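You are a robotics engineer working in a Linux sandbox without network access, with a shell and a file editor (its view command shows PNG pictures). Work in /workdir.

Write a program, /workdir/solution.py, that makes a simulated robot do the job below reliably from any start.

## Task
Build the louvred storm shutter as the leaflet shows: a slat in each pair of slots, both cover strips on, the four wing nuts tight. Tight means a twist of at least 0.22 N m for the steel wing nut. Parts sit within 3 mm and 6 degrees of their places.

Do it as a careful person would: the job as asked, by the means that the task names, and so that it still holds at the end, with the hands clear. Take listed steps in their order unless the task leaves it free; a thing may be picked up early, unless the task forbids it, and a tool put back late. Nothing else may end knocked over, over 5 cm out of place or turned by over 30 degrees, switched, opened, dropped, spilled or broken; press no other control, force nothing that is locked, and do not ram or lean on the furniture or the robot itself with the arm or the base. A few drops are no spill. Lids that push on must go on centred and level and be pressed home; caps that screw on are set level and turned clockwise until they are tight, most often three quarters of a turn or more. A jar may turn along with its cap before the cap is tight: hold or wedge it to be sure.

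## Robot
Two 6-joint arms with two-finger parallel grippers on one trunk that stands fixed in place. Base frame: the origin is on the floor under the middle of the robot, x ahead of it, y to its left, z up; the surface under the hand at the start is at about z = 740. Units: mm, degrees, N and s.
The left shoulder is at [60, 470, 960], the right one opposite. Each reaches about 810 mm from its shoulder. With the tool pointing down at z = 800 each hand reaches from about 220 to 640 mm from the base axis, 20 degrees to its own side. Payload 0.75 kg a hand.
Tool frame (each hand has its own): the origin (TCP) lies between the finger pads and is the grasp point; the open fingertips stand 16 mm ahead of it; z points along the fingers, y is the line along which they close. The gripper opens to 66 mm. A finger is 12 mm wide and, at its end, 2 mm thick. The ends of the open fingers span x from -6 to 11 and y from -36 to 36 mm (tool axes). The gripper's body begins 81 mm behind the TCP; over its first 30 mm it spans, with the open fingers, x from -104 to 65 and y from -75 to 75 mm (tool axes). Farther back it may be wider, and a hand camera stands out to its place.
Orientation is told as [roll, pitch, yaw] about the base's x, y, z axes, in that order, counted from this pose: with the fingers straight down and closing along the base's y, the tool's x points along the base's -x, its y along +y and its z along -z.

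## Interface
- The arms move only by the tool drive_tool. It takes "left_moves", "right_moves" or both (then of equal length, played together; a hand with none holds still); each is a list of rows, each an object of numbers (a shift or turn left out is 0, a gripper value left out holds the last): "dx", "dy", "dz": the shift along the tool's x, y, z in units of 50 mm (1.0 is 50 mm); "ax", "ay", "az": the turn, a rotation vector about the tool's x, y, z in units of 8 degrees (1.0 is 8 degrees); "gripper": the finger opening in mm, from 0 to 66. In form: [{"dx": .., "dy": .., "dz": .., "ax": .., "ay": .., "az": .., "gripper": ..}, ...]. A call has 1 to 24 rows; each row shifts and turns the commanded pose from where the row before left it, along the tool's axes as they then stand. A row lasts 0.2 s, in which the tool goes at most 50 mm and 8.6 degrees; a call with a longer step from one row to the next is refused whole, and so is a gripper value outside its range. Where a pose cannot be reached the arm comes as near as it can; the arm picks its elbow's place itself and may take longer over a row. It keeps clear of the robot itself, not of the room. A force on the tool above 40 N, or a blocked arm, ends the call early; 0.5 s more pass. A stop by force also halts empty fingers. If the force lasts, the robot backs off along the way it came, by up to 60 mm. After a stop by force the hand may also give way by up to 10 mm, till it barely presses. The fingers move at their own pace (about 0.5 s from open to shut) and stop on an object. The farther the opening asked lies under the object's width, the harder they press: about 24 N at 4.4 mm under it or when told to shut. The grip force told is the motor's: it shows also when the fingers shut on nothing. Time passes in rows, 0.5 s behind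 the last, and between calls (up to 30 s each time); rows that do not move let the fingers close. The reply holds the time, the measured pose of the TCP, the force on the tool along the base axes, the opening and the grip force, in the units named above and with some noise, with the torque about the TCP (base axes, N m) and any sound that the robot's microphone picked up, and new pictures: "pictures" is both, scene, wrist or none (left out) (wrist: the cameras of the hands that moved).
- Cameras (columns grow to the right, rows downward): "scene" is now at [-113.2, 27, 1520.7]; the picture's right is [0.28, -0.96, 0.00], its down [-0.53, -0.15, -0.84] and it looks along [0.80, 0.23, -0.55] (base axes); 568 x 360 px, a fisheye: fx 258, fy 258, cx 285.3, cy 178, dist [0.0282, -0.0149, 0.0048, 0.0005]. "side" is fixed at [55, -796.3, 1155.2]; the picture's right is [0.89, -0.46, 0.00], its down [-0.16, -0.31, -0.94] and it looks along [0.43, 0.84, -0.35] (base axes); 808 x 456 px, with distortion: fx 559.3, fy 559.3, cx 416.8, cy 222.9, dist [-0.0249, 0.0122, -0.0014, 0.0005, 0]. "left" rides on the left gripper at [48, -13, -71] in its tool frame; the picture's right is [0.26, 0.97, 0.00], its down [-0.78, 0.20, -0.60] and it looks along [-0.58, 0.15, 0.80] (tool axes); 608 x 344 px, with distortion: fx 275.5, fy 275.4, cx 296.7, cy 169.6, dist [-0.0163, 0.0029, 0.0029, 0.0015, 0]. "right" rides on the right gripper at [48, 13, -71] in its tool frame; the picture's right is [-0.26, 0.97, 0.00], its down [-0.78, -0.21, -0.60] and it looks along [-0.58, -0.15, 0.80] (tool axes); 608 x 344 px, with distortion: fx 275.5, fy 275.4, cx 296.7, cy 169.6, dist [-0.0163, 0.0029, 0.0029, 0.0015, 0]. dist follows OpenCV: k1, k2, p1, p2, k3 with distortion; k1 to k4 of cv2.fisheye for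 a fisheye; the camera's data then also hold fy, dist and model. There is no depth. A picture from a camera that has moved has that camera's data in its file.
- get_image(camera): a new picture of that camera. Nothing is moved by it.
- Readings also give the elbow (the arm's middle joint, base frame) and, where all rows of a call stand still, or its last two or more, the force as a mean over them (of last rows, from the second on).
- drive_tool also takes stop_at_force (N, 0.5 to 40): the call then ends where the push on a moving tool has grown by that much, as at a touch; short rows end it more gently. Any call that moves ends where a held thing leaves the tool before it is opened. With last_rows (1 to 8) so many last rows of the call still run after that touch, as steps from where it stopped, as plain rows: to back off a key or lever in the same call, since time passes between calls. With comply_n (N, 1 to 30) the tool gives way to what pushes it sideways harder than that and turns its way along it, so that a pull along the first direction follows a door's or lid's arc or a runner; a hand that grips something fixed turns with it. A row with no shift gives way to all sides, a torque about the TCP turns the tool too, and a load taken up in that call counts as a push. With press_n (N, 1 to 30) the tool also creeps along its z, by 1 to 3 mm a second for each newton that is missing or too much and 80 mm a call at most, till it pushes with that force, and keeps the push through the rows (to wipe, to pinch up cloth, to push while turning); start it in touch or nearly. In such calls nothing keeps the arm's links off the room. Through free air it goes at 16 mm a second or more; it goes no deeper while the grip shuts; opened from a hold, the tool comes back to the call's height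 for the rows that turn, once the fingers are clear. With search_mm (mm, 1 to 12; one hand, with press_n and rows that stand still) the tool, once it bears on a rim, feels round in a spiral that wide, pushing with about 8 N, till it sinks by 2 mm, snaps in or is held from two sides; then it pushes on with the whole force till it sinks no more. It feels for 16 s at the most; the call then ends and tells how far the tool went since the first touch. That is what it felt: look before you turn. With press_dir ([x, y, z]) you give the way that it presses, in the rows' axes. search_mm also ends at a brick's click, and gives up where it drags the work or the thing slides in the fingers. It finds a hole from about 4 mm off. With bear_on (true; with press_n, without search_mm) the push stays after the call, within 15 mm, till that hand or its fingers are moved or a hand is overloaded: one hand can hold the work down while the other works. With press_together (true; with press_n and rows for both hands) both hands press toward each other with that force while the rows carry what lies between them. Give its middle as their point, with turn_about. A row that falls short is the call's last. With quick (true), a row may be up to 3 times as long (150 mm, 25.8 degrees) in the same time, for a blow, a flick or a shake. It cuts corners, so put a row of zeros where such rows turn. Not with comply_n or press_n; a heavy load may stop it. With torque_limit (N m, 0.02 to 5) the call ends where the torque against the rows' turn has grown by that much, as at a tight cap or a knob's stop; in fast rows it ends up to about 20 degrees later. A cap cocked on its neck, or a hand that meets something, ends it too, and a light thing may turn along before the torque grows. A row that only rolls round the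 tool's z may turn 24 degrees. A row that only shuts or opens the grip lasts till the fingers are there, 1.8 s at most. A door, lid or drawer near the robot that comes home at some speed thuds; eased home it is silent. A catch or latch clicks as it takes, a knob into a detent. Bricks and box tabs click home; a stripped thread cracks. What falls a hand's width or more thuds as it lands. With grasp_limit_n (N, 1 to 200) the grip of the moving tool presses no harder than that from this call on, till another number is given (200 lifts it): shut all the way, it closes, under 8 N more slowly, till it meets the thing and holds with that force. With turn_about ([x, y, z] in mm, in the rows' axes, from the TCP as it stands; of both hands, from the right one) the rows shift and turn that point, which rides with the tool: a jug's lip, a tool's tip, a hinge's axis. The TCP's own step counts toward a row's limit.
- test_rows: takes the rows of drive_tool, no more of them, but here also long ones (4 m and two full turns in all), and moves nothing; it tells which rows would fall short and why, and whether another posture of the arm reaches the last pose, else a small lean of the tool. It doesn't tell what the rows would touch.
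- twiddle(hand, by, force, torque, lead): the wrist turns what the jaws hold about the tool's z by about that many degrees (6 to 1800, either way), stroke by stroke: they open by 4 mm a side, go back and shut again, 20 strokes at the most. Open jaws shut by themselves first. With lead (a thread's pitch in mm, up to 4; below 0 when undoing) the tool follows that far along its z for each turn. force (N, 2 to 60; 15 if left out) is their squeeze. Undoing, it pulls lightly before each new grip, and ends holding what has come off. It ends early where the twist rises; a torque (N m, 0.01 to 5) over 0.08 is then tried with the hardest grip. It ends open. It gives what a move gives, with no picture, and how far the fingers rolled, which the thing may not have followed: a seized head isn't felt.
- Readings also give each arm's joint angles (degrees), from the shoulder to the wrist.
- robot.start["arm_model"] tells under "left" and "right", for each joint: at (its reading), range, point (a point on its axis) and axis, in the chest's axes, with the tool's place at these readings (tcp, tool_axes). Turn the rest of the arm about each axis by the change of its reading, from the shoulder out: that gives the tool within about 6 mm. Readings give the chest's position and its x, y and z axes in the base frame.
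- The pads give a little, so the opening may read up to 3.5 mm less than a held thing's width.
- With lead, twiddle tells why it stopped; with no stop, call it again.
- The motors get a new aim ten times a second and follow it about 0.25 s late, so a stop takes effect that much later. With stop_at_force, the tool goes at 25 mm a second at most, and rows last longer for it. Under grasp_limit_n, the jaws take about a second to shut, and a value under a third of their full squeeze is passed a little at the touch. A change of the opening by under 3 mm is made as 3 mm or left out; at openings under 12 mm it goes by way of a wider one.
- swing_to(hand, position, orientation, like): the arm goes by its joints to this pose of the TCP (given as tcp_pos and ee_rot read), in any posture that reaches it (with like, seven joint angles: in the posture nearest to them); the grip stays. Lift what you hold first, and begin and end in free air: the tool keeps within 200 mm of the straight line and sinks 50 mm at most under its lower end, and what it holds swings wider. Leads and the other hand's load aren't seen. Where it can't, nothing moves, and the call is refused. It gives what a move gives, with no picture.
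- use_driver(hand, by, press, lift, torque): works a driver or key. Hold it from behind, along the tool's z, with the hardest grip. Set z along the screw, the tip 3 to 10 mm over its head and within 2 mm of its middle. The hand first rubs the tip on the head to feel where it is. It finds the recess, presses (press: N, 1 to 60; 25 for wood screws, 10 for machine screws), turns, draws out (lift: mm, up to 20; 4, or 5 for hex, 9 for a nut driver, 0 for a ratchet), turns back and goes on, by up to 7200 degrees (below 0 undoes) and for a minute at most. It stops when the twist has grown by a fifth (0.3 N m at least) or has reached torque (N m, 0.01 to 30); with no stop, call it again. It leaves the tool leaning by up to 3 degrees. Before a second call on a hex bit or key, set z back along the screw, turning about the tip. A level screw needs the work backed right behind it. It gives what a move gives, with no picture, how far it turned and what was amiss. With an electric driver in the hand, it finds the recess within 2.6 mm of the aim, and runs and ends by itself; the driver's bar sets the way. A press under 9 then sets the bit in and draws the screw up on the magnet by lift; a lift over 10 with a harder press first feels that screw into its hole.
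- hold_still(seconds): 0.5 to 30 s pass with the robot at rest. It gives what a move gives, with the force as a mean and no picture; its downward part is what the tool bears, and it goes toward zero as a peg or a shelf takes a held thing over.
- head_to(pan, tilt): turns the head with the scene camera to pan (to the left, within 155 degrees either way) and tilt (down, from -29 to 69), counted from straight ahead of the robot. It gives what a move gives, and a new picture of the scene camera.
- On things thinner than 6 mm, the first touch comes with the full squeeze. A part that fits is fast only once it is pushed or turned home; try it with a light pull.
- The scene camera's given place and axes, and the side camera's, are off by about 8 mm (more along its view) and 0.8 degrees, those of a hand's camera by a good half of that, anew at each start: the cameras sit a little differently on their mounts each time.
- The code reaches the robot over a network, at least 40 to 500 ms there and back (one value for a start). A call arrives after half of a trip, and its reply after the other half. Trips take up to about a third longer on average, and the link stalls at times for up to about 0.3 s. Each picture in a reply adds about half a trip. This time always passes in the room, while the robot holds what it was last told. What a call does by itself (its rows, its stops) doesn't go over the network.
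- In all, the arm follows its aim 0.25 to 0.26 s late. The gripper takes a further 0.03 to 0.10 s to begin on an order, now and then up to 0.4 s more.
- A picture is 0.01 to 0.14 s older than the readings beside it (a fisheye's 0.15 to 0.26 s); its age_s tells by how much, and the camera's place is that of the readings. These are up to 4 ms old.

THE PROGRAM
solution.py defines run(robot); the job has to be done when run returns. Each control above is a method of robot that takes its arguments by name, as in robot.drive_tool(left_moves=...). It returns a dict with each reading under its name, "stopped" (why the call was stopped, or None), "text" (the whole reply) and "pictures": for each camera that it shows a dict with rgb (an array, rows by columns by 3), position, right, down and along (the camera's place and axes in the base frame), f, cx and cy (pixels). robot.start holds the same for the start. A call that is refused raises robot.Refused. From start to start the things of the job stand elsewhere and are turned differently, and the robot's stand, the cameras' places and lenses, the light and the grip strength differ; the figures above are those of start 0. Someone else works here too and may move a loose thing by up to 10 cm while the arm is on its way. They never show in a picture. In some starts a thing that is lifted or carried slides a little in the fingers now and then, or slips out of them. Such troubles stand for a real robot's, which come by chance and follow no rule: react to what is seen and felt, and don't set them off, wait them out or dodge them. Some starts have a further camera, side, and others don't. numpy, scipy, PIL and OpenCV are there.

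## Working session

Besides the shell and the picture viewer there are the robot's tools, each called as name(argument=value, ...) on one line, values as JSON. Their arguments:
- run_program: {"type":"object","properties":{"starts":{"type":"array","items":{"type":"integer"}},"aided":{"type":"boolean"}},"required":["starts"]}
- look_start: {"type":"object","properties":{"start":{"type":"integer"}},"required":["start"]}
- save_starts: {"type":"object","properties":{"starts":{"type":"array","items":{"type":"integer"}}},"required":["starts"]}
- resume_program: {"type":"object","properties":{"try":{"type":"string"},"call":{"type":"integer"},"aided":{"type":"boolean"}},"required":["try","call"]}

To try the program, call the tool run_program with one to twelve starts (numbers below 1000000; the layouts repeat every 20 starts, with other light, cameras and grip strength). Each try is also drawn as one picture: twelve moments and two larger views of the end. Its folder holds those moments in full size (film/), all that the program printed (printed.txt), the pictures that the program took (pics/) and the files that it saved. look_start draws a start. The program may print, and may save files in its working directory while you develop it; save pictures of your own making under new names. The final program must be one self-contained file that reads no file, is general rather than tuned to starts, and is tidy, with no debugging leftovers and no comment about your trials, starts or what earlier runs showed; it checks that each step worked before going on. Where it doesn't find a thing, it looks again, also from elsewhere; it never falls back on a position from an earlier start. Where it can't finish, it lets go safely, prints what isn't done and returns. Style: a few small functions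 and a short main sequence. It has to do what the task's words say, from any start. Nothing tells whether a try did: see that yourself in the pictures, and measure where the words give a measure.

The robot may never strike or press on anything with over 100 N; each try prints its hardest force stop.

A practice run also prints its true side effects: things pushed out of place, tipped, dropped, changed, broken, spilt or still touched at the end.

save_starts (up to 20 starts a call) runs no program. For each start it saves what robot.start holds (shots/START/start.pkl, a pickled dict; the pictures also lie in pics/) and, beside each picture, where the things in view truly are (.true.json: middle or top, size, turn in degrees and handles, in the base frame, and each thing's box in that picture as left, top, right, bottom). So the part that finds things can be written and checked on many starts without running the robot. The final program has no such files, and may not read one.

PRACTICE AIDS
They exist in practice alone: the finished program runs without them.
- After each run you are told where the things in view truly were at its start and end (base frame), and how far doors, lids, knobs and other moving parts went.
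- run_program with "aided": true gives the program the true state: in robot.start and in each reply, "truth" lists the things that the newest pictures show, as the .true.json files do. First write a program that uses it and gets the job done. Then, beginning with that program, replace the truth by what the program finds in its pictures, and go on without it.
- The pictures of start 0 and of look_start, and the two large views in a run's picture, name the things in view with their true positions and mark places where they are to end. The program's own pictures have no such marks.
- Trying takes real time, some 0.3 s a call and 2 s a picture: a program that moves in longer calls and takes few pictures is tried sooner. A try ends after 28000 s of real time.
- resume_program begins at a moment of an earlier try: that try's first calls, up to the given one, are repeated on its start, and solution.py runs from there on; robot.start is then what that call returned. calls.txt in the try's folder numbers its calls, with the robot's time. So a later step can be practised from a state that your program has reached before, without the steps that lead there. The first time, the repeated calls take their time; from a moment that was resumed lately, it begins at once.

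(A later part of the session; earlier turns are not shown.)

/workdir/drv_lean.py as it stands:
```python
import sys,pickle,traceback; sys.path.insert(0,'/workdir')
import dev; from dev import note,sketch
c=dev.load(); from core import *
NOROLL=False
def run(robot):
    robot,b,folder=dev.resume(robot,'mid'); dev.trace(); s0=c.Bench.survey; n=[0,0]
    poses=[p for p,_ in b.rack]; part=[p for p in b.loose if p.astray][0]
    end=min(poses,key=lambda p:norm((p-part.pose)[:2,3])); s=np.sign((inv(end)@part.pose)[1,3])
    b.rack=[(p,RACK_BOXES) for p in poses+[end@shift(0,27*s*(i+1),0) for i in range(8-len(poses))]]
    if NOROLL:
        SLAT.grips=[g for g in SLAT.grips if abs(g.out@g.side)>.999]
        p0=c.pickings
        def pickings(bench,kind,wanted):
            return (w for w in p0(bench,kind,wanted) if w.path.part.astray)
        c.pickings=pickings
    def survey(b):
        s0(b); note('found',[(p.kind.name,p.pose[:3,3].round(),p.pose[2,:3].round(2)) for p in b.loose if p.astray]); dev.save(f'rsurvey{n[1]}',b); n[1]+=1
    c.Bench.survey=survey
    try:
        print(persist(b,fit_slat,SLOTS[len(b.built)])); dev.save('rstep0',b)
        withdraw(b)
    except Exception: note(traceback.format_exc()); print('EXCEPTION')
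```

```bash
cd /workdir; cat src/g_handling.py src/z_main.py
```

```text
# ---------------------------------------------------------------- taking parts and passing them on
# A path is a list of poses that a part passes through, with a cost; a way is an arm and a grip for a path.

Path = namedtuple("Path", "poses cost part", defaults=(0, None))
Way = namedtuple("Way", "cost arm grip path")
RELAYS = {STRIP: [(shift(x, 0, FRAME_TOP) @ turn(yaw * Z), 0) for x in (-55, -20, 15) for yaw in (90, -90)],
          NUT: [(shift(x, y, z) @ turn(yaw * Z), cost) for x, z, cost in ((-175, 0, 0), (-160, 0, 1), (-108, STRIP_TOP, 8))
                for y in (-40, 0, 40) for yaw in range(0, 360, 20)]}
PUSHES = [grip for yaw in (0, 45, 90, 135) for grip in leaning_grips(turn(yaw * Z), [0], both_ways(15, 30), 0, 0)]


def approach(part, height=60):
    return Path([part.pose @ shift(*part.up * back) for back in (height, 15, 0)], 0, part)


def ways(bench, paths, options, margin=3, limit=np.inf, room=6):
    """The easier ways in which these options, each an arm and a grip, can follow a path; the easiest comes first.
    After a failed try the costs get a whim of chance, so that the next try differs."""
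    found = []
    for path in paths:
        for arm, grip in options:
            if grip.side is (path.part.up if path.part else Z) and arm.slack(path.poses[-1] @ grip.pose) > margin:
                postures = np.array([arm.joints_for(pose @ grip.pose) for pose in path.poses])
                slack = min((postures - LOWEST).min(), (HIGHEST - postures).min())
                if slack > margin and np.ptp(postures, axis=0).max() < 90:
                    found.append(Way(path.cost + grip.cost + 12 / slack + RANDOM.uniform(0, bench.whim), arm, grip, path))
    for way in sorted(found, key=lambda way: way.cost):
        cost, arm, grip, path = way
        if cost < limit and all(bench.suits(arm, pose @ grip.pose, grip.opening, path.part, room) for pose in path.poses):
            limit = min(limit, cost + 4)
            yield way


def all_options(arms, kind):
    return [(arm, grip) for arm in arms for grip in kind.grips]


def options_of(found):
    return list({(way.arm, way.grip): None for way in found})


def present_hold(arm):
    """The grip that the arm has; a nut is built in only if it is held firmly by a wing."""
    loose = arm.load.kind is NUT and (arm.opening > 8 or min(NUT.apart(arm.held, inv(grip.holds[0][1])) for grip in NUT.grips) > 7)
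    return Grip(inv(arm.held), arm.opening, 10, 100 * loose)


def close_on(arm, part, grip):
    """Goes in on a part, shuts the fingers and checks that they hold it."""
    clear, above, near, goal = (part.pose @ shift(*grip.out * back) @ grip.pose for back in (45, 26, 1, 0))
    tips = [(3.5, y, 16) for y in (-grip.width / 2, grip.width / 2)]
    arm.grip(grip.opening)
    arm.line(above)
    arm.settle(above, 1.5, tips, part.pose[:3, :3] @ grip.out)
    arm.line(near, step=4)
    note("down", untwist(inv(goal) @ arm.pose), arm.force)
    if arm.miss(goal, tips) < 8:
        arm.settle(goal, 0.9, tips, tries=6)
        off = untwist(inv(goal) @ arm.pose)
        arm.grip(0)
        note("grip", part.kind.name, arm.name, off, arm.opening, arm.grip_force, arm.force)
        for width, hold in grip.holds:
            if max(1, width - 4.5) <= arm.opening < width + 2.5:
                arm.load, arm.held = part, inv(hold @ twist(off * (1, 0, 1, 0, 1, 0)))
                return
        arm.grip(max(grip.opening, arm.opening + 6))
    arm.line(clear)
    raise Failed(f"the fingers miss the {part.kind.name}")


def steady(arm, pose, tolerance):
    """Takes the held part straight to a pose, and settles it there."""
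    ends = arm.load.kind.cloud[[arm.load.kind.cloud[:, 0].argmin(), arm.load.kind.cloud[:, 0].argmax()]]
    arm.line(pose @ inv(arm.held))
    return arm.settle(pose @ inv(arm.held), tolerance, apply(arm.held, ends), pose[:3, 2])


def let_go(arm, back=45):
    """Opens the fingers a little and draws them off the part, the way they came."""
    away = arm.load.pose @ shift(*present_hold(arm).out * back) @ inv(arm.held)
    arm.load = None
    arm.grip(arm.opening + 10)
    arm.line(away)


def pick(bench, way):
    """Has a last look at a loose part, and lifts it if it lies much as was thought."""
    arm, grip, part = way.arm, way.grip, way.path.part
    arm.open()
    arm.travel(way.path.poses[0] @ grip.pose)
    view = arm.look()
    fit = part.kind.search([view], part.pose, (2, 2, 0, 0, 0, 2000 / part.kind.length), 20,
                           reaches=(7, 4, 3, 2.5), screens=bench.things(part), about=part.level)
    sketch(view, [(part.kind, fit.pose)])
    note("last look", part.kind.name, untwist(inv(part.pose) @ fit.pose), fit.hits, fit.share, fit.overall, "grip", untwist(grip.pose @ inv(FINGERTIP)), way.cost)
    if fit.overall < 0.45:
        raise Failed(f"the {part.kind.name} is no longer where it was")
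    moved, part.pose = part.kind.apart(part.pose, fit.pose), fit.pose
    if moved > 6:
        return
    close_on(arm, part, grip)
    bench.loose.remove(part)
    under_the_stand = arm.base[0, 3] + STAND[0][1][0] + 25 - apply(part.pose, part.kind.cloud)[:, 0].min()
    arm.line(shift(z=24) @ arm.pose, step=6)
    if under_the_stand > 0:
        arm.line(shift(under_the_stand) @ arm.pose)


def check_hold(bench, arm):
    """Finds, in views of the other hand's camera, how the part lies in the fingers. If it has slid, one more view must agree."""
    part, kind, before, shots = arm.load, arm.load.kind, arm.held, []
    for _ in range(7):
        shots.append((bench.view(arm.other, part, [view for view, _ in shots[-2:]]), arm.pose))
        sketch(shots[-1][0], [(kind, part.pose)])
        views = [view.moved(arm.pose @ inv(then)) for view, then in shots[-3:]]
        if len(views) > 1:
            pads = dict(screens=bench.screens(arm.other), about=inv(before) @ shift(3.5, 0, 8))
            near = kind.fit(views, part.pose, (2.5, 1.5, 2.5, 1.5, 1.2, 1.2), (8, 5, 3, 2.5, 2), **pads)
            slide = (5, 1.2, 7, 2, 3 + 700 / kind.length, 1.2)
            far = kind.search(views, arm.pose @ before, slide, 80, reaches=(12, 7, 4, 2.5, 2), **pads)
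            fit = near if near.share > 0.55 and near.hits > 0.9 * far.hits else far
            note("hold", kind.name, arm.name, fit is near, untwist(before @ inv(arm.pose @ before) @ fit.pose @ inv(before)), fit.hits, fit.share, fit.overall, "other", near.hits, near.share, far.hits, far.share)
            if fit.share > 0.55:
                part.pose, arm.held = fit.pose, inv(arm.pose) @ fit.pose
                if fit is near:
                    arm.other.park()
                    return [view for view, _ in shots[-3:]]
    raise Failed(f"the {kind.name} is not to be seen in the hand")


def takings(giver, wanted):
    """The grips in which the other hand has room to take the giver's part, those for wanted ways first;
    each comes with a cost, a twin of the part, and the posture that the taker is to go on to."""
    taker, kind = giver.other, giver.load.kind
    hand = [(inv(giver.held), HAND_BODY + finger_boxes(giver.opening) + finger_boxes(giver.opening + 10))]
    plans = [(way.cost, way.grip, taker.joints_for(way.path.poses[0] @ way.grip.pose)) for way in wanted if way.arm is taker]
    plans += [(grip.cost + 20, grip, taker.rest_posture) for grip in kind.grips if grip.side is Z and not grip.turned]
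    for (cost, grip, then), twin in itertools.product(plans, kind.twins[:3]):
        tools, fingers = [twin @ shift(z=back) @ grip.pose for back in (0, 25, 55)], finger_points(round(grip.opening))
        if all(gap(apply(tool, BODY_POINTS), hand) > 25 and gap(apply(tool, fingers), hand) > 4 for tool in tools):
            yield cost, twin, grip, then


def meeting(giver, wanted):
    """A pose for the giver's part at which the other hand can take it, the twin of the part that it takes, and its grip."""
    taker, plans, found = giver.other, list(itertools.islice(takings(giver, wanted), 80)), []
    middle, retreat = (giver.base[:3, 3] + taker.base[:3, 3]) / 2, shift(*present_hold(giver).out * 65)
    for trial in range(24000 * bool(plans)):
        place, (roll, pitch, yaw) = RANDOM.uniform((220, -90, -50), (360, 90, 60)), RANDOM.uniform((-60, -70, -90), (60, 70, 90))
        lean = turn(yaw * Z) @ turn(pitch * Y) @ turn((roll - 60 * giver.side) * X)
        tool = shift(*(middle + place)) @ lean @ turn(trial * 180 * Z) @ DOWN
        pose, (cost, twin, grip, then) = tool @ giver.held, plans[RANDOM.integers(min(len(plans), 8 + trial // 300))]
        theirs = [pose @ twin @ shift(z=back) @ grip.pose for back in (0, 55)]
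        mine = [tool, pose @ retreat @ inv(giver.held)]
        if giver.slack(tool) > 6 and (slack := min(*map(giver.slack, mine), *map(taker.slack, theirs))) > 6:
            points = np.r_[giver.points(tool), taker.points(theirs[0])]
            if (points[:, 2].min() > CRUISE + 5 and gap(points, [giver.leaflet, (giver.base, STAND), (taker.base, STAND)]) > 35
                    and gap(taker.points(theirs[0]), [(giver.forearm(giver.joints_for(tool)), [FOREARM_BOX])]) > 25):
                travel = abs(giver.joints_for(tool) - giver.q).max() + abs(taker.joints_for(theirs[0]) - then).max()
                found.append((cost + 30 / slack + travel / 40, pose, twin, grip))
        if len(found) > 40:
            break
    return min(found, key=lambda item: item[0])[1:] if found else None


def hand_over(bench, giver, wanted):
    """Passes a part to the other hand, in a grip for one of the wanted ways if that hand has any."""
    taker, part, plan = giver.other, giver.load, meeting(giver, wanted)
    if plan is None:
        lay_aside(bench, giver)
        raise Failed("the hands find no place to meet")
    pose, twin, grip = plan
    note("meet", giver.joints_for(pose @ inv(giver.held)).round(), taker.joints_for(pose @ twin @ grip.pose).round(), untwist(grip.pose @ inv(FINGERTIP)).round())
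    giver.travel(pose @ inv(giver.held))
    giver.settle(pose @ inv(giver.held), 4)
    check_hold(bench, giver)
    taker.travel(part.pose @ twin @ shift(z=55) @ grip.pose)
    close_on(taker, Part(part.kind, part.pose @ twin), grip)
    let_go(giver, 65)


def relays(bench, kind, wanted):
    """The paths to free places from which a part can be taken in a grip for one of the wanted ways."""
    others, options, found = [(part.pose, part.kind.boxes) for part in bench.loose], options_of(wanted), []
    for pose, cost in RELAYS.get(kind, []):
        path = approach(Part(kind, pose), 40)
        if gap(apply(pose, kind.cloud), others) > 10 and (way := next(ways(bench, [path], options), None)):
            found.append(Path(path.poses, cost + way.cost))
    return found


def lay_aside(bench, arm):
    """Lowers what a hand holds onto a free spot of the table, and lets it go."""
    things = bench.things() + bench.rack + [(bench.frame, [((-126, -184, 0), (126, 184, STUD_TOP))]), arm.leaflet, (arm.base, STAND)]
    for spot in sorted(grid((-210, -540), (150, 540), 30), key=lambda spot: norm(spot - arm.pose[:2, 3])):
        low = shift(*(spot - arm.load.pose[:2, 3]), -arm.points(arm.pose)[:, 2].min()) @ arm.pose
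        if arm.slack(low) > 2 and gap(arm.points(low), things) > 30:
            arm.travel(shift(z=20) @ low)
            arm.line(low, step=4)
            return let_go(arm)


def put_down(bench, arm, paths):
    """Lays the held part at the end of one of the paths."""
    part, way = arm.load, next(ways(bench, paths, [(arm, present_hold(arm))], 1.5), None)
    if way is None:
        lay_aside(bench, arm)
        raise Failed(f"there is no place to lay the {part.kind.name} for another grip")
    above, _, place = way.path.poses
    arm.travel(arm.pose_at(arm.raised(above @ inv(arm.held))))
    check_hold(bench, arm)
    arm.line(above @ inv(arm.held))
    steady(arm, place @ shift(z=6), 1.5)
    arm.line(place @ shift(z=-1) @ inv(arm.held), step=3)
    note("laid", untwist(inv(place) @ part.pose), arm.force)
    let_go(arm)
    part.pose[2] = place[2]
    bench.loose.append(part)


def pickings(bench, kind, wanted):
    """Ways to take a loose part: in a grip for a wanted way, else in one that leads to a relay, else in any.
    Parts that lie astray come first, and so do nuts beside the frame, since those on the studs would stand in the way later."""
    parts = [part for part in bench.loose if part.kind is kind]
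    urgent = [part for part in parts if part.astray or kind is NUT and gap(part.pose[None, :3, 3], [(bench.frame, FRAME_BARS)]) < 65]
    for sources in ([approach(part) for part in group] for group in (urgent, parts) if group):
        yield from ways(bench, sources, options_of(wanted))
        paths = relays(bench, kind, wanted)
        yield from ways(bench, sources, options_of(way for arm in bench.arms for way in ways(bench, paths, all_options([arm], kind))))
        for room in (6, 1):
            yield from ways(bench, sources, all_options(bench.arms, kind), room / 2, room=room)


def shove(bench, part):
    """Pushes a fallen part along its length with the shut fingers, if there is room, so that it comes to lie otherwise."""
    bench.loose.remove(part)
    kind, paths = part.kind, []
    things = bench.things() + bench.rack + [bench.left.leaflet] + [(arm.base, STAND) for arm in bench.arms]
    for end, far in itertools.product((1, -1), (110, 60)):
        behind = apply(part.pose, kind.core.mean(0) - end * (kind.length / 2 + 14) * X)
        start = shift(*behind - 2 * Z) @ turn(heading(end * part.pose[:2, 0]) * Z)
        moved = shift(*far * start[:3, 0]) @ part.pose
        if abs(moved[0, 3]) < 170 and gap(apply(moved, kind.core), things) > 0:
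            stages = ((0, 50), (0, 0), (far / 2, 0), (far + 10, 0), (far, 50))
            paths.append(Path([start @ shift(x, 0, z) for x, z in stages], (abs(moved[0, 3]) - 2 * far) / 30))
    if way := next(ways(bench, paths, list(itertools.product(bench.arms, PUSHES)), room=1), None):
        above, *poses = (pose @ way.grip.pose for pose in way.path.poses)
        note("shove", way.arm.name, way.cost, poses[0][:3, 3], poses[2][:3, 3], poses[0][:3, 2])
        way.arm.travel(above)
        way.arm.grip(0)
        way.arm.settle(above, 1)
        way.arm.line(*poses, step=5)


def bring(bench, kind, paths):
    """Gets a part into a hand that can take it along one of the paths; returns that way."""
    tidied = copy.copy(bench)
    tidied.loose = [part for part in bench.loose if not part.astray]
    good = list(ways(tidied, paths, all_options(bench.arms, kind)))
    if not good:
        raise Failed(f"no hand reaches the place of the {kind.name}")
    for _ in range(9):
        arm = next((arm for arm in bench.arms if arm.load), None)
        if arm is None and (way := next(pickings(bench, kind, good), None)):
            pick(bench, way)
        elif arm is None:
            for part in [part for part in bench.loose if part.kind is kind and part.astray and kind is not NUT]:
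                shove(bench, part)
            raise Failed(f"no {kind.name} lies where it can be gripped")
        elif way := next(ways(bench, paths, [(arm, present_hold(arm))], 1.5, good[0].cost + 6), None):
            return way
        elif kind is SLAT or present_hold(arm).side is Y:
            hand_over(bench, arm, good)
        else:
            put_down(bench, arm, relays(bench, kind, good))
    raise Failed(f"no grip on the {kind.name} suits its place")


def line_up(bench, kind, paths):
    """Brings a part to the start of one of the paths, with its lie in the fingers measured; returns the arm and the path's poses."""
    for _ in range(3):
        way = bring(bench, kind, paths)
        arm = way.arm
        arm.travel(way.path.poses[0] @ inv(arm.held))
        arm.settle(way.path.poses[0] @ inv(arm.held), 4)
        bench.follow_frame(arm.other, check_hold(bench, arm))
        if any(ways(bench, [way.path], [(arm, present_hold(arm))], 1, 100)):
            return arm, [bench.frame @ pose for pose in way.path.poses]
    raise Failed(f"the {kind.name} keeps sliding in the fingers")


# ---------------------------------------------------------------- the job


def prepare(bench, robot):
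    """Finds the frame, and then where the hands truly are."""
    for arm in bench.arms:
        arm.follow([arm.rest_posture], gripper=66)
    view, frame = find_frame(robot)
    leaflet = find_leaflet(view, frame)
    for arm in bench.arms:
        arm.base, arm.leaflet = inv(frame) @ arm.shoulder, leaflet
    for arm in bench.arms:
        if not any(calibrate(arm, seed) for seed in range(3)):
            raise Failed(f"the {arm.name} hand's views of the frame do not agree")


def persist(bench, step, place):
    """Tries a step until it works, and tells whether it did; with empty hands, each new try begins with a new look at the table."""
    for tries in range(4):
        try:
            bench.whim = 1.5 * tries
            if (tries or not bench.loose) and not any(arm.load for arm in bench.arms):
                bench.survey()
            step(bench, place)
            return True
        except Failed as trouble:
            note("FAILED", step.__name__, place, trouble)
            print(f"A try has failed: {trouble}.")
    return False


def withdraw(bench):
    """Empties the hands and takes them clear of the work."""
    for arm in sorted(bench.arms, key=lambda arm: not arm.load):
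        try:
            if arm.load:
                lay_aside(bench, arm)
            arm.park()
        except (Failed, arm.robot.Refused) as trouble:
            print(f"The {arm.name} hand is not clear: {trouble}.")


def run(robot):
    stages = [("slat", fit_slat, list(SLOTS)), ("cover strip", fit_strip, list(STRIPS)), ("wing nut", fit_nut, list(STUDS))]
    bench = Bench(robot)
    try:
        prepare(bench, robot)
        for name, step, places in stages:
            for place in places * 2:
                if place in places and persist(bench, step, place):
                    places.remove(place)
            if places:
                raise Failed(f"a {name} cannot be fitted")
        print("The shutter is built.")
    except (Failed, robot.Refused) as trouble:
        undone = ", ".join(f"the {name} at {place}" for name, _, places in stages for place in places)
        print(f"Stopped, because {trouble}. Not done: {undone}.")
    withdraw(bench)
```

```bash
cd /workdir; cat src/h_steps.py; cat build.py; cat ed.py
```

```text
# ---------------------------------------------------------------- the steps

TWIST, PITCH = 0.4, 1.25


def carry(arm, *poses, step=3):
    arm.line(*(pose @ inv(arm.held) for pose in poses), step=step)
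    note("carry", untwist(inv(poses[-1]) @ arm.load.pose), arm.force)


def is_seated(bench, part, spread, slant):
    """Whether a part shows at its place in the frame."""
    arm, views = bench.nearer_arm(part.pose), []
    for _ in range(2):
        views = [bench.view(arm, part, views, slant)]
        if part.kind is SLAT:
            bench.follow_frame(arm, views)
        fit = part.kind.fit(views, bench.frame @ part.pose, spread, (6, 4, 2.5, 2), bench.screens(arm, part))
        note("seated", part.kind.name, untwist(inv(bench.frame @ part.pose) @ fit.pose), fit.hits, fit.overall)
        sketch(views[0], [(part.kind, fit.pose)])
        if fit.overall > 0.6 and part.kind.apart(fit.pose, bench.frame @ part.pose) < (2.5 if part.kind is SLAT else 5):
            return True
    return False


def release_home(bench, arm, seat, depth, spread, slant):
    """Lets the held part slide to its seat, and helps it with the shut fingers if it sticks."""
    part, way = Part(arm.load.kind, seat), arm.load.pose
    pushed = shift(*(bench.frame @ seat - way)[:3, 3]) @ way
    above, home = (pushed @ shift(z=depth + z) @ inv(arm.held) for z in (45, -3))
    let_go(arm)
    bench.built.append(part)
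    for _ in range(3):
        if is_seated(bench, part, spread, slant):
            return
        note("NOT SEATED")
        arm.grip(0)
        arm.travel(above)
        arm.settle(above, 1)
        arm.line(home, above, step=4)
    bench.built.remove(part)
    raise Failed(f"the {part.kind.name} does not sit in its place")


def slat_paths(seat):
    """One end dips into its slot and leans on the slot's end; then the other end follows. The fingers stop short of the seat.
    The aim is a little low, since the slots' lower lips guide the slat in."""
    def at(end, aside, low, back, tilt):
        corner = shift(99 * end, 0, -24)
        return seat @ shift(aside * end, -low, back) @ corner @ turn(tilt * end * Y) @ inv(corner)

    stages = ((-2.5, 1.4, 90, 3.5), (-2.5, 1.4, 60, 3.5), (-2.5, 1.4, 46, 3.5), (4, 2.4, 46, 3.5), (3.5, 2.4, 44, 0))
    return [Path([at(end, *stage) @ turn(flip * Z) for stage in (*stages, (1, 0, short, 0))], short - 25)
            for end in (1, -1) for short in (25, 30, 35) for flip in (0, 180)]


def strip_paths(x):
    """A strip that the arm cannot reach when level is rolled towards the robot."""
    return [Path([shift(x, 0, STUD_TOP + z) @ turn(-roll * Y) @ turn(yaw * Z) for z in (20, 2.5, -6 if roll else -19)], roll)
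            for roll in (0, 6, 12, 17, 22) for yaw in (90, -90)]


def fit_slat(bench, slot):
    seat = shift(0, slot, 23.3) @ turn(45 * X)
    arm, (start, mouth, dipped, leaning, level, end) = line_up(bench, SLAT, slat_paths(seat))
    ok = steady(arm, mouth, 1)
    note("mouth", ok, untwist(inv(mouth) @ arm.load.pose))
    for stage in ((dipped,), (leaning, level), (end,)):
        carry(arm, *stage, step=2.5)
        if SLAT.apart(arm.load.pose, stage[-1]) > 9:
            break
    else:
        check_hold(bench, arm)
        note("in", untwist(inv(end) @ arm.load.pose))
        if SLAT.apart(arm.load.pose, end) < 9:
            return release_home(bench, arm, seat, 17, (0.3, 0.3, 3, 0.3, 1, 0.1), 25)
    carry(arm, arm.load.pose @ shift(z=25), start, step=6)
    raise Failed("the slat does not enter its slots")


def feel_for(arm, mouth, stride):
    """Holds the part over its mouth, then over places round it, one after the other."""
    for angle in (None, None, 0, 120, 240, 60, 180, 300):
        pose = mouth if angle is None else shift(*turn(angle * Z)[:3, 0] * stride) @ mouth
        ok = steady(arm, pose, 0.6)
        note("mouth", angle, ok, untwist(inv(pose) @ arm.load.pose))
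        if arm.load.kind.apart(arm.load.pose, pose) < 5:
            yield pose


def fit_strip(bench, x):
    arm, (start, mouth, end) = line_up(bench, STRIP, strip_paths(x))
    for pose in feel_for(arm, mouth, 0.9):
        carry(arm, shift(z=-9) @ pose, step=2.5)
        if (pose - arm.load.pose)[2, 3] > 5.5:
            carry(arm, end)
            check_hold(bench, arm)
            note("in", untwist(inv(end) @ arm.load.pose))
            if STRIP.apart(arm.load.pose, end) < 6:
                return release_home(bench, arm, shift(x, 0, FRAME_TOP) @ turn(90 * Z), 9.5, (1, 1, 3, 3, 1, 0.3), 70)
            break
    carry(arm, shift(z=25) @ arm.load.pose, start, step=6)
    raise Failed("the cover strip does not go onto its studs")


def nut_paths(stud):
    """The nut comes down on its stud and is turned a little, to catch the thread. It will be tight whole turns later,
    so the hand should have room to turn it on from there."""
    stages = ((STUD_TOP + 22, 0), (STUD_TOP + 2.5, 0), (STUD_TOP, 30))
    return [Path([shift(*stud, z) @ turn((yaw - spin) * Z) for z, spin in (*stages, (STRIP_TOP + 1, end))], (60 - end) / 6)
            for yaw in range(0, 360, 10) for end in (60, 45, 30)]


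def is_caught(arm):
    """Pulls lightly on a nut, and tells whether its thread holds it down."""
    low = arm.pose[2, 3]
    for _ in range(15):
        arm.nudge(2 * Z)
        note("  pull", arm.pose[2, 3] - low, arm.force)
        if arm.force[2] < -5.5 or arm.pose[2, 3] > low + 4:
            break
    return arm.force[2] < -5.5


def start_nut(bench, stud):
    arm, (start, mouth, *_) = line_up(bench, NUT, nut_paths(stud))
    for pose in feel_for(arm, mouth, 1.5):
        pressed = [shift(z=-6) @ pose @ turn(-spin * Z) for spin in range(0, 31, 5)]
        carry(arm, pressed[0], step=2)
        carry(arm, *pressed[1:])
        low = arm.load.pose
        note("low", (inv(bench.frame) @ low)[:3, 3])
        if is_caught(arm):
            carry(arm, low)
            nut = Part(NUT, shift(*stud, STUD_TOP - 1) @ turn(heading((inv(bench.frame) @ low)[:2, 0]) * Z))
            let_go(arm)
            bench.built.append(nut)
            return nut
        carry(arm, shift(z=7) @ low)
    carry(arm, start)
    raise Failed("the wing nut does not catch its thread")


def find_on_stud(bench, nut):
    """Looks whether a nut sits on its stud, and how high."""
    arm, views, best = bench.nearer_arm(nut.pose), [], 0
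    for _ in range(4):
        views = [*views[-1:], bench.view(arm, nut, views[-1:], 60)]
        if len(views) == 2:
            bench.follow_frame(arm, views)
            guesses = [shift(*nut.pose[:2, 3], z) @ turn(yaw * Z) for z in (STRIP_TOP + 1, STUD_TOP - 2) for yaw in range(0, 180, 15)]
            screens = bench.screens(arm, nut)
            fits = [NUT.fit(views, bench.frame @ guess, (1.2, 1.2, 3, 1, 1, 10), (8, 5, 3, 2.5), screens) for guess in guesses]
            fit = max(fits, key=lambda fit: fit.hits)
            seen, best = inv(bench.frame) @ fit.pose, max(best, fit.share)
            note("on stud", untwist(inv(nut.pose) @ seen), seen[2, 3], heading(seen[:2, 0]) % 180, fit.hits, fit.share, fit.overall)
            sketch(views[1], [(NUT, fit.pose)])
            if fit.share > 0.6 and norm((seen - nut.pose)[:2, 3]) < 3:
                nut.pose = shift(*nut.pose[:2, 3], np.clip(seen[2, 3], STRIP_TOP, STUD_TOP)) @ turn(heading(seen[:2, 0]) * Z)
                return
    if best < 0.45:
        bench.built.remove(nut)
    raise Failed("the wing nut does not show on its stud")


def arc_for(bench, nut):
    """The arm that can swing farthest round a nut with a finger on either side, and its tool's poses, 4 degrees apart."""
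    found, foot = [], shift(*(bench.frame @ nut.pose)[:2, 3], STRIP_TOP + 4.5)
    for arm, lean, flip in itertools.product(bench.arms, (0, 12, 22, 30, 36, 41, 46, 51, 56), (0, 180)):
        pinch = shift(*np.array([-6, 0, 3.6]) * np.sin(np.radians(lean))) @ turn(lean * Y) @ turn(flip * Z) @ FINGERTIP
        circle = [foot @ turn(-yaw * Z) @ pinch for yaw in range(0, 360, 4)]
        usable, arc = [bench.suits(arm, pose, 54, nut) for pose in circle], []
        for pose, fits in zip(circle * 2, usable * 2):
            smooth = arc and abs(arm.joints_for(pose) - arm.joints_for(arc[-1])).max() < 20
            arc = [*arc[-69:], pose] if fits and smooth else [pose] * int(fits)
            if len(arc) > 8:
                found.append((4 * len(arc) - lean / 2 + min(arm.slack(arc[0]), arm.slack(pose), 20) / 8, arm, arc))
    if not found:
        raise Failed("no hand can turn the wing nut")
    return max(found, key=lambda item: item[0])[1:]


def straddle(arm, pose):
    """Sets the open fingers down on either side of a nut."""
    arm.travel(shift(z=30) @ pose)
    arm.grip(54)
    arm.settle(shift(z=30) @ pose, 2)
    arm.line(pose, step=5)


def stroke(arm, arc, axis):
    """Pinches a nut and swings it along an arc, in small steps once it resists; tells whether it comes to the twist that is wanted."""
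    postures, twists = np.array([arm.joints_for(pose) for pose in arc]), [0]
    ok = arm.settle(arc[0], 1.8, tries=10)
    note("  pinch", ok, len(arc), (arm.pose - arc[0])[:3, 3])
    if arm.grip(0) > 10:
        arm.follow([*postures[2:-1:2], postures[-1]], torque_limit=TWIST / 2)
    step = norm(postures - arm.q, axis=1).argmin()
    note("  swing", step, "torque" in (arm.reply["stopped"] or ""), untwist(inv(arm.pose_at(postures[step])) @ arm.pose), arm.opening, arm.grip_force, arm.torque, arm.force)
    for q in postures[step + 1:]:
        if arm.opening < 10 or min(twists[-2:]) > TWIST:
            break
        arm.follow([q])
        twists.append(arm.torque + np.cross((arm.pose[:3, 3] - axis) @ arm.base[:3, :3] / 1000, arm.force)[2])
        note("  tw", len(twists) - 1, 0, untwist(inv(arm.pose_at(q)) @ arm.pose), arm.opening, arm.grip_force, arm.torque, twists[-1], arm.force)
    return min(twists[-2:]) > TWIST


def spin_home(bench, nut):
    """Turns a nut on, stroke by stroke, and tells whether it has come tight. The first pinch is placed so as not to undo it."""
    (arm, arc), place = arc_for(bench, nut), bench.frame @ nut.pose
    first = np.argmax([abs(wrap(heading(place[:2, 0]) - heading(pose[:2, 1]) - 120, 180)) < 40 for pose in arc[:-5]])
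    note("arc", arm.name, len(arc), arc[0][:3, 2], first)
    straddle(arm, arc[first])
    for _ in range(round(120 * ((nut.pose[2, 3] - STRIP_TOP) / PITCH + 1.5) / len(arc))):
        if tight := stroke(arm, arc[first:], place[:3, 3]):
            break
        first = 0
        if arm.opening < 10:
            straddle(arm, arc[0])
        else:
            arm.grip(54)
            arm.settle(arc[-1], 4.5)
            arm.follow([arm.joints_for(pose) for pose in (*raised_by([9], *arc[:0:-2]), arc[0])])
    arm.grip(min(54, arm.opening + 12))
    arm.line(shift(z=30) @ arm.pose)
    return tight


def fit_nut(bench, stud):
    nut, tight = next((part for part in bench.built if norm(part.pose[:2, 3] - stud) < 1), None) or start_nut(bench, stud), False
    for _ in range(6):
        find_on_stud(bench, nut)
        if tight and nut.pose[2, 3] < STRIP_TOP + 1.3:
            return
        tight = spin_home(bench, nut)
    raise Failed("the wing nut does not get tight")
"""Joins src/*.py into one file without the development lines."""
import ast,glob,re,sys
text=''.join(open(f).read() for f in sorted(glob.glob('/workdir/src/*.py')))
tree=ast.parse(text); drop=set()
for n in ast.walk(tree):
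    if isinstance(n,ast.Expr) and isinstance(n.value,ast.Call) and getattr(n.value.func,'id','') in('note','sketch'):
        drop|=set(range(n.lineno,n.end_lineno+1))
lines=[l for i,l in enumerate(text.split('\n'),1) if i not in drop]
text='\n'.join(lines)
text=re.sub(r'^( +)(ok|o) = ',r'\1',text,flags=re.M)
text=text.replace('except Failed as trouble:\n            if not tries_left','except Failed:\n            if not tries_left')
text=open('/workdir/head.txt').read()+text
ast.parse(text)
open(sys.argv[1],'w').write(text); print(len(text.split('\n')),'lines')
def sub(f,a,b):
    s=open(f).read(); assert s.count(a)==1,(f,a,s.count(a)); open(f,'w').write(s.replace(a,b))
def cut(f,a,b,new):
    s=open(f).read(); i=s.index(a); j=s.index(b,i+1) if b else len(s); open(f,'w').write(s[:i]+new+s[j:])
A,B,C,D,E,F,G,H,Zm=('src/'+n+'.py' for n in 'a_base b_parts c_vision d_arm e_calib f_bench g_handling h_steps z_main'.split())
```

```bash
cd /workdir; cp -r src src_v9b; cp drv_lean.py solution.py; ls runs | tail -8
```

```text
042_start96
042_start97
042_start98
042_start99
043_start99
044_start93
045_start99
046_start93
```

resume_program(try="043_start99", call=359)

```text
start 99: the program ran to its end; ended at 810 s after 164 calls; force stops 0; side effects: none; picture: runs/047_start99/film.png
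truly, at the start (base frame, mm): white louvre slat middle [475.0, 514.0, 772.0], turned -60.0 degrees; white louvre slat middle [489.0, 491.0, 772.0], turned -60.0 degrees; white louvre slat middle [502.0, 468.0, 772.0], turned -60.0 degrees; white louvre slat middle [516.0, 444.0, 772.0], turned -60.0 degrees; white louvre slat middle [530.0, 421.0, 772.0], turned -60.0 degrees; white louvre slat middle [544.0, 398.0, 772.0], turned -60.0 degrees; white louvre slat middle [557.0, 374.0, 772.0], turned -60.0 degrees; white louvre slat middle [571.0, 351.0, 772.0], turned -60.0 degrees; yellow cover strip middle [426.0, -405.0, 746.0], turned 88.0 degrees; yellow cover strip middle [703.0, -288.0, 746.0], turned -172.0 degrees; steel wing nut middle [598.0, -372.0, 750.0], turned -88.0 degrees; steel wing nut middle [363.0, -446.0, 750.0], turned 107.0 degrees; steel wing nut middle [515.0, -369.0, 750.0], turned 144.0 degrees; steel wing nut middle [652.0, -446.0, 750.0], turned -28.0 degrees; wooden slat holder middle [523.0, 433.0, 751.0], turned -60.0 degrees; teal shutter frame middle [540.0, 50.0, 772.0], turned -90.0 degrees
truly, at the end (base frame, mm): white louvre slat middle [475.0, 514.0, 772.0], turned -60.0 degrees; white louvre slat middle [489.0, 491.0, 772.0], turned -60.0 degrees; white louvre slat middle [502.0, 468.0, 772.0], turned -60.0 degrees; white louvre slat middle [516.0, 444.0, 772.0], turned -60.0 degrees; white louvre slat middle [530.0, 421.0, 772.0], turned -60.0 degrees; white louvre slat middle [543.0, 398.0, 772.0], turned -60.0 degrees; white louvre slat middle [557.0, 375.0, 772.0], turned -60.0 degrees; white louvre slat middle [539.0, 176.0, 763.0], turned 90.0 degrees; yellow cover strip middle [426.0, -405.0, 746.0], turned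 88.0 degrees; yellow cover strip middle [703.0, -288.0, 746.0], turned -172.0 degrees; steel wing nut middle [598.0, -372.0, 750.0], turned -88.0 degrees; steel wing nut middle [363.0, -446.0, 750.0], turned 107.0 degrees; steel wing nut middle [515.0, -369.0, 750.0], turned 144.0 degrees; steel wing nut middle [652.0, -446.0, 750.0], turned -28.0 degrees
A try has failed: the slat does not enter its slots.
A try has failed: the slat does not enter its slots.
True
```

```bash
cd /workdir; cat runs/047_start99/log.txt | cut -c1-220
```

```text
[359] resumed /workdir/runs/043_start99/mid.pkl
[363] last look slat [-0.27 -0.08  0.11 -0.    0.12  0.09] 97 1.0 1.0 grip [  0.    -8.7   -3.87 -65.75  10.64  -6.91] 28.03
[368] down [-0.72  0.43 -1.63 -0.64 -0.04  0.17] [ 0.  -0.4  1.2]
[375] grip slat left [ 0.85  0.75 -1.36 -0.26  0.36 -0.01] 6.1 19.9 [-2.6  1.9  4.7]
[376] meet [-42.  37.  64. -66.  62.  83.] [  29.    7.  118.  115.   57. -122.] [75.  0.  9.  0. 20.  0.]
[389] hold slat left True [-0.15  0.52  2.17 -1.74  0.75  0.34] 165 0.56 0.56 other 165 0.56 165 0.56
[397] down [-0.06  1.21 -1.62  0.01 -0.1   0.02] [-2.  -1.5 -0.4]
[400] grip slat right [-0.03  0.69  0.25 -0.38 -0.11  0.12] 6.1 19.8 [-1.6 -0.1 -0.3]
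[413] hold slat right True [-1.94  1.22  0.81 -0.5   0.35 -0.15] 289 0.79 0.95 other 289 0.79 293 0.83
[414] frame False [ 0.46  0.21 -0.17 -0.02  0.    0.19] 545 0.65 0.84
[423] mouth True [ 0.42 -0.22 -0.1   0.02 -0.11  0.06]
[424] carry [-0.34 -1.23  1.4   0.04  0.08  0.04] [-3.5 -3.6  1.1]
[425] carry [ 2.34 -6.25  2.38 -0.39 -0.06 -0.02] [-4.4 -5.8  4.1]
[426] carry [-2.77 -6.    7.84 -0.33  0.19  0.02] [ -9.6 -15.3   8.7]
[427] carry [ 0.05  0.44 -0.09  0.05  0.39 -0.21] [3.4 3.3 0.5]
[427] FAILED fit_slat 126 the slat does not enter its slots
[436] hold slat right True [-0.61  0.49 -3.47 -0.1  -0.26 -0.01] 337 0.85 0.97 other 337 0.85 337 0.85
[437] frame False [ 0.87  0.35  0.08  0.04 -0.02 -0.06] 460 0.91 0.93
[447] mouth True [-0.02  0.49  0.09  0.12 -0.05  0.  ]
[448] carry [-0.31 -2.33  2.68  0.04  0.22 -0.05] [-2.7 -4.   0.1]
[449] carry [-1.32 -5.52  2.96 -0.59  0.3   0.06] [-1.5 -2.   0.5]
[450] carry [-6.12 -3.61  6.31 -0.27  0.89  0.1 ] [-2.8 -3.4  1.8]
[451] carry [ 0.32 -0.38  0.48  0.02  0.1  -0.16] [3.3 4.  1.6]
[451] FAILED fit_slat 126 the slat does not enter its slots
[461] hold slat right True [-0.03 -3.35 -0.08 -0.07  1.97  0.27] 240 0.75 0.84 other 240 0.75 241 0.75
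[463] frame False [ 0.67  1.05 -0.2  -0.03 -0.01 -0.02] 759 0.82 0.9
[463] meet [ 30.  17. 113. 101.  67. -60.] [ -37.   47.   56.  -84.   88. -142.] [ 75.   0.  10.  47.  -0. 174.]
[472] hold slat right True [-1.12  2.97  0.36  0.97  0.13  0.13] 347 0.88 0.95 other 347 0.88 348 0.9
[479] down [-1.07 -1.19  0.15 -0.11  0.02  0.2 ] [-3.4  4.  -0.7]
[482] grip slat left [-0.39 -0.43  0.27 -0.17  0.07 -0.21] 6.0 20.2 [ 3.8 -4.5 -0.7]
[496] hold slat left True [-0.15 -0.66  2.11  0.19 -0.1   0.57] 317 0.67 0.93 other 317 0.67 317 0.67
[497] frame False [ 0.72  0.33  0.15 -0.01 -0.01 -0.19] 673 0.92 0.93
[502] mouth True [ 0.31 -0.02  0.41 -0.13 -0.03  0.08]
[503] carry [ 0.58 -0.22  1.01 -0.11 -0.11 -0.2 ] [ 3.1 -2.9 -1.7]
[504] carry [-1.68 -1.88  0.81  0.25  0.24  0.2 ] [-1.6  2.8  0.5]
[505] carry [-0.08  0.75  0.17  0.03 -0.17  0.04] [ 3.1 -3.5 -1.2]
[511] hold slat left True [-0.04  0.57 -0.39 -0.12  0.09  0.03] 297 0.65 0.97 other 297 0.65 298 0.69
[513] in [ 0.41 -1.29  1.83  0.17 -0.21  0.17]
[522] frame False [-0.05  0.9  -0.45 -0.03 -0.    0.12] 200 0.96 0.97
[522] seated slat [-0.   -0.24 -0.02 -0.4   0.09  0.01] 115 1.0
[522] checkpoint rstep0 522
```

resume_program(try="044_start93", call=435)

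```text
start 93: the program ran to its end; ended at 782 s after 69 calls; force stops 0; side effects: none; picture: runs/048_start93/film.png
truly, at the start (base frame, mm): white louvre slat middle [355.0, 406.0, 772.0], turned -84.0 degrees; white louvre slat middle [357.0, 379.0, 772.0], turned -84.0 degrees; white louvre slat middle [360.0, 352.0, 772.0], turned -84.0 degrees; white louvre slat middle [363.0, 325.0, 772.0], turned -84.0 degrees; white louvre slat middle [366.0, 298.0, 772.0], turned -84.0 degrees; white louvre slat middle [369.0, 271.0, 772.0], turned -84.0 degrees; white louvre slat middle [372.0, 244.0, 772.0], turned -84.0 degrees; white louvre slat middle [375.0, 218.0, 772.0], turned -84.0 degrees; yellow cover strip middle [418.0, -298.0, 746.0], turned 2.0 degrees; yellow cover strip middle [473.0, -384.0, 746.0], turned 6.0 degrees; steel wing nut middle [592.0, -473.0, 750.0], turned 139.0 degrees; steel wing nut middle [244.0, -96.0, 750.0], turned -76.0 degrees; steel wing nut middle [251.0, -398.0, 750.0], turned -26.0 degrees; steel wing nut middle [599.0, -163.0, 750.0], turned -113.0 degrees; wooden slat holder middle [365.0, 312.0, 751.0], turned -84.0 degrees; teal shutter frame middle [440.0, -50.0, 772.0], turned -90.0 degrees
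truly, at the end (base frame, mm): white louvre slat middle [355.0, 405.0, 772.0], turned -84.0 degrees; white louvre slat middle [358.0, 379.0, 772.0], turned -84.0 degrees; white louvre slat middle [360.0, 352.0, 772.0], turned -84.0 degrees; white louvre slat middle [363.0, 325.0, 772.0], turned -84.0 degrees; white louvre slat middle [366.0, 298.0, 772.0], turned -84.0 degrees; white louvre slat middle [369.0, 271.0, 772.0], turned -84.0 degrees; white louvre slat middle [441.0, 40.0, 763.0], turned 90.0 degrees; white louvre slat middle [439.0, 76.0, 763.0], turned -90.0 degrees; yellow cover strip middle [418.0, -298.0, 746.0], turned 2.0 degrees; yellow cover strip middle [473.0, -384.0, 746.0], turned 6.0 degrees; steel wing nut middle [592.0, -473.0, 750.0], turned 139.0 degrees; steel wing nut middle [244.0, -96.0, 750.0], turned -76.0 degrees; steel wing nut middle [251.0, -398.0, 750.0], turned -26.0 degrees; steel wing nut middle [599.0, -163.0, 750.0], turned -113.0 degrees; wooden slat holder middle [365.0, 312.0, 751.0], turned -84.0 degrees
True
```

```bash
cd /workdir; cat runs/048_start93/log.txt | cut -c1-220; sed -i 's/^NOROLL=False/NOROLL=True/' solution.py; grep -n NOROLL solution.py
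```

```text
[435] resumed /workdir/runs/044_start93/mid.pkl
[439] last look slat [-0.43 -0.    0.   -0.   -0.02 -0.01] 150 0.89 0.91 grip [  85.     -8.7    -3.87   15.23  -94.12 -144.92] 30.73
[446] down [ 1.82 -0.7  -0.71 -0.18  0.08  0.23] [ 0.1 -0.5  0.4]
[448] grip slat left [ 0.53 -0.2   0.5  -0.16  0.09  0.13] 5.8 32.9 [-0.9  0.2  0.7]
[449] meet [-36.  28.  86. -80.  69.  30.] [ 37.  32.  98. 127.  68. -70.] [  0.   0.   7.   0.  -0. 180.]
[457] hold slat left True [ 0.59  0.35  0.8  -1.17 -0.39 -0.17] 301 0.77 0.8 other 301 0.77 311 0.81
[462] down [-0.55 -1.37 -2.02  0.02 -0.23  0.51] [-1.8 -1.7  0.1]
[465] grip slat right [ 0.22  0.07 -0.34 -0.14  0.28  0.02] 5.8 32.7 [2.4 1.6 0.6]
[479] hold slat right True [-0.19  0.81 -0.63 -0.27  0.12  0.12] 366 0.98 0.98 other 366 0.98 365 0.98
[481] frame False [ 0.15  0.17  0.   -0.    0.01  0.  ] 655 0.92 0.95
[484] mouth True [ 0.07 -0.32  0.04 -0.19  0.04 -0.01]
[485] carry [-0.61 -1.1   0.31 -0.17  0.01  0.11] [-2.3 -2.1  0.5]
[486] carry [ 2.27 -2.43 -1.75 -0.13 -0.56  0.  ] [ 2.   3.3 -0.1]
[487] carry [-0.16 -0.34 -0.68  0.03 -0.11 -0.26] [-1.8 -1.3  0.8]
[493] hold slat right True [ 0.87 -0.27  0.27 -0.   -0.1  -0.21] 214 0.99 1.0 other 214 0.99 214 0.99
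[494] in [ 0.8  -0.33 -2.93  0.02 -0.08  0.03]
[502] frame False [ 0.16 -0.11  0.02 -0.    0.   -0.03] 214 0.96 0.97
[502] seated slat [-0.   -0.08  0.3  -0.15 -0.05  0.01] 114 1.0
[502] checkpoint rstep0 502
4:NOROLL=True
10:    if NOROLL:
```

resume_program(try="043_start99", call=359)

```text
start 99: the program ran to its end; ended at 1132 s after 378 calls; force stops 0; side effects: none; picture: runs/049_start99/film.png
truly, at the start (base frame, mm): white louvre slat middle [475.0, 514.0, 772.0], turned -60.0 degrees; white louvre slat middle [489.0, 491.0, 772.0], turned -60.0 degrees; white louvre slat middle [502.0, 468.0, 772.0], turned -60.0 degrees; white louvre slat middle [516.0, 444.0, 772.0], turned -60.0 degrees; white louvre slat middle [530.0, 421.0, 772.0], turned -60.0 degrees; white louvre slat middle [544.0, 398.0, 772.0], turned -60.0 degrees; white louvre slat middle [557.0, 374.0, 772.0], turned -60.0 degrees; white louvre slat middle [571.0, 351.0, 772.0], turned -60.0 degrees; yellow cover strip middle [426.0, -405.0, 746.0], turned 88.0 degrees; yellow cover strip middle [703.0, -288.0, 746.0], turned -172.0 degrees; steel wing nut middle [598.0, -372.0, 750.0], turned -88.0 degrees; steel wing nut middle [363.0, -446.0, 750.0], turned 107.0 degrees; steel wing nut middle [515.0, -369.0, 750.0], turned 144.0 degrees; steel wing nut middle [652.0, -446.0, 750.0], turned -28.0 degrees; wooden slat holder middle [523.0, 433.0, 751.0], turned -60.0 degrees; teal shutter frame middle [540.0, 50.0, 772.0], turned -90.0 degrees
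truly, at the end (base frame, mm): white louvre slat middle [475.0, 514.0, 772.0], turned -60.0 degrees; white louvre slat middle [489.0, 491.0, 772.0], turned -60.0 degrees; white louvre slat middle [502.0, 468.0, 772.0], turned -60.0 degrees; white louvre slat middle [516.0, 445.0, 772.0], turned -60.0 degrees; white louvre slat middle [530.0, 421.0, 772.0], turned -60.0 degrees; white louvre slat middle [543.0, 398.0, 772.0], turned -60.0 degrees; white louvre slat middle [557.0, 375.0, 772.0], turned -60.0 degrees; white louvre slat middle [540.0, 176.0, 763.0], turned -90.0 degrees; yellow cover strip middle [426.0, -405.0, 746.0], turned 88.0 degrees; yellow cover strip middle [703.0, -288.0, 746.0], turned -172.0 degrees; steel wing nut middle [598.0, -372.0, 750.0], turned -88.0 degrees; steel wing nut middle [363.0, -446.0, 750.0], turned 107.0 degrees; steel wing nut middle [515.0, -369.0, 750.0], turned 144.0 degrees; steel wing nut middle [652.0, -446.0, 750.0], turned -28.0 degrees
A try has failed: no slat lies where it can be gripped.
A try has failed: no slat lies where it can be gripped.
True
```

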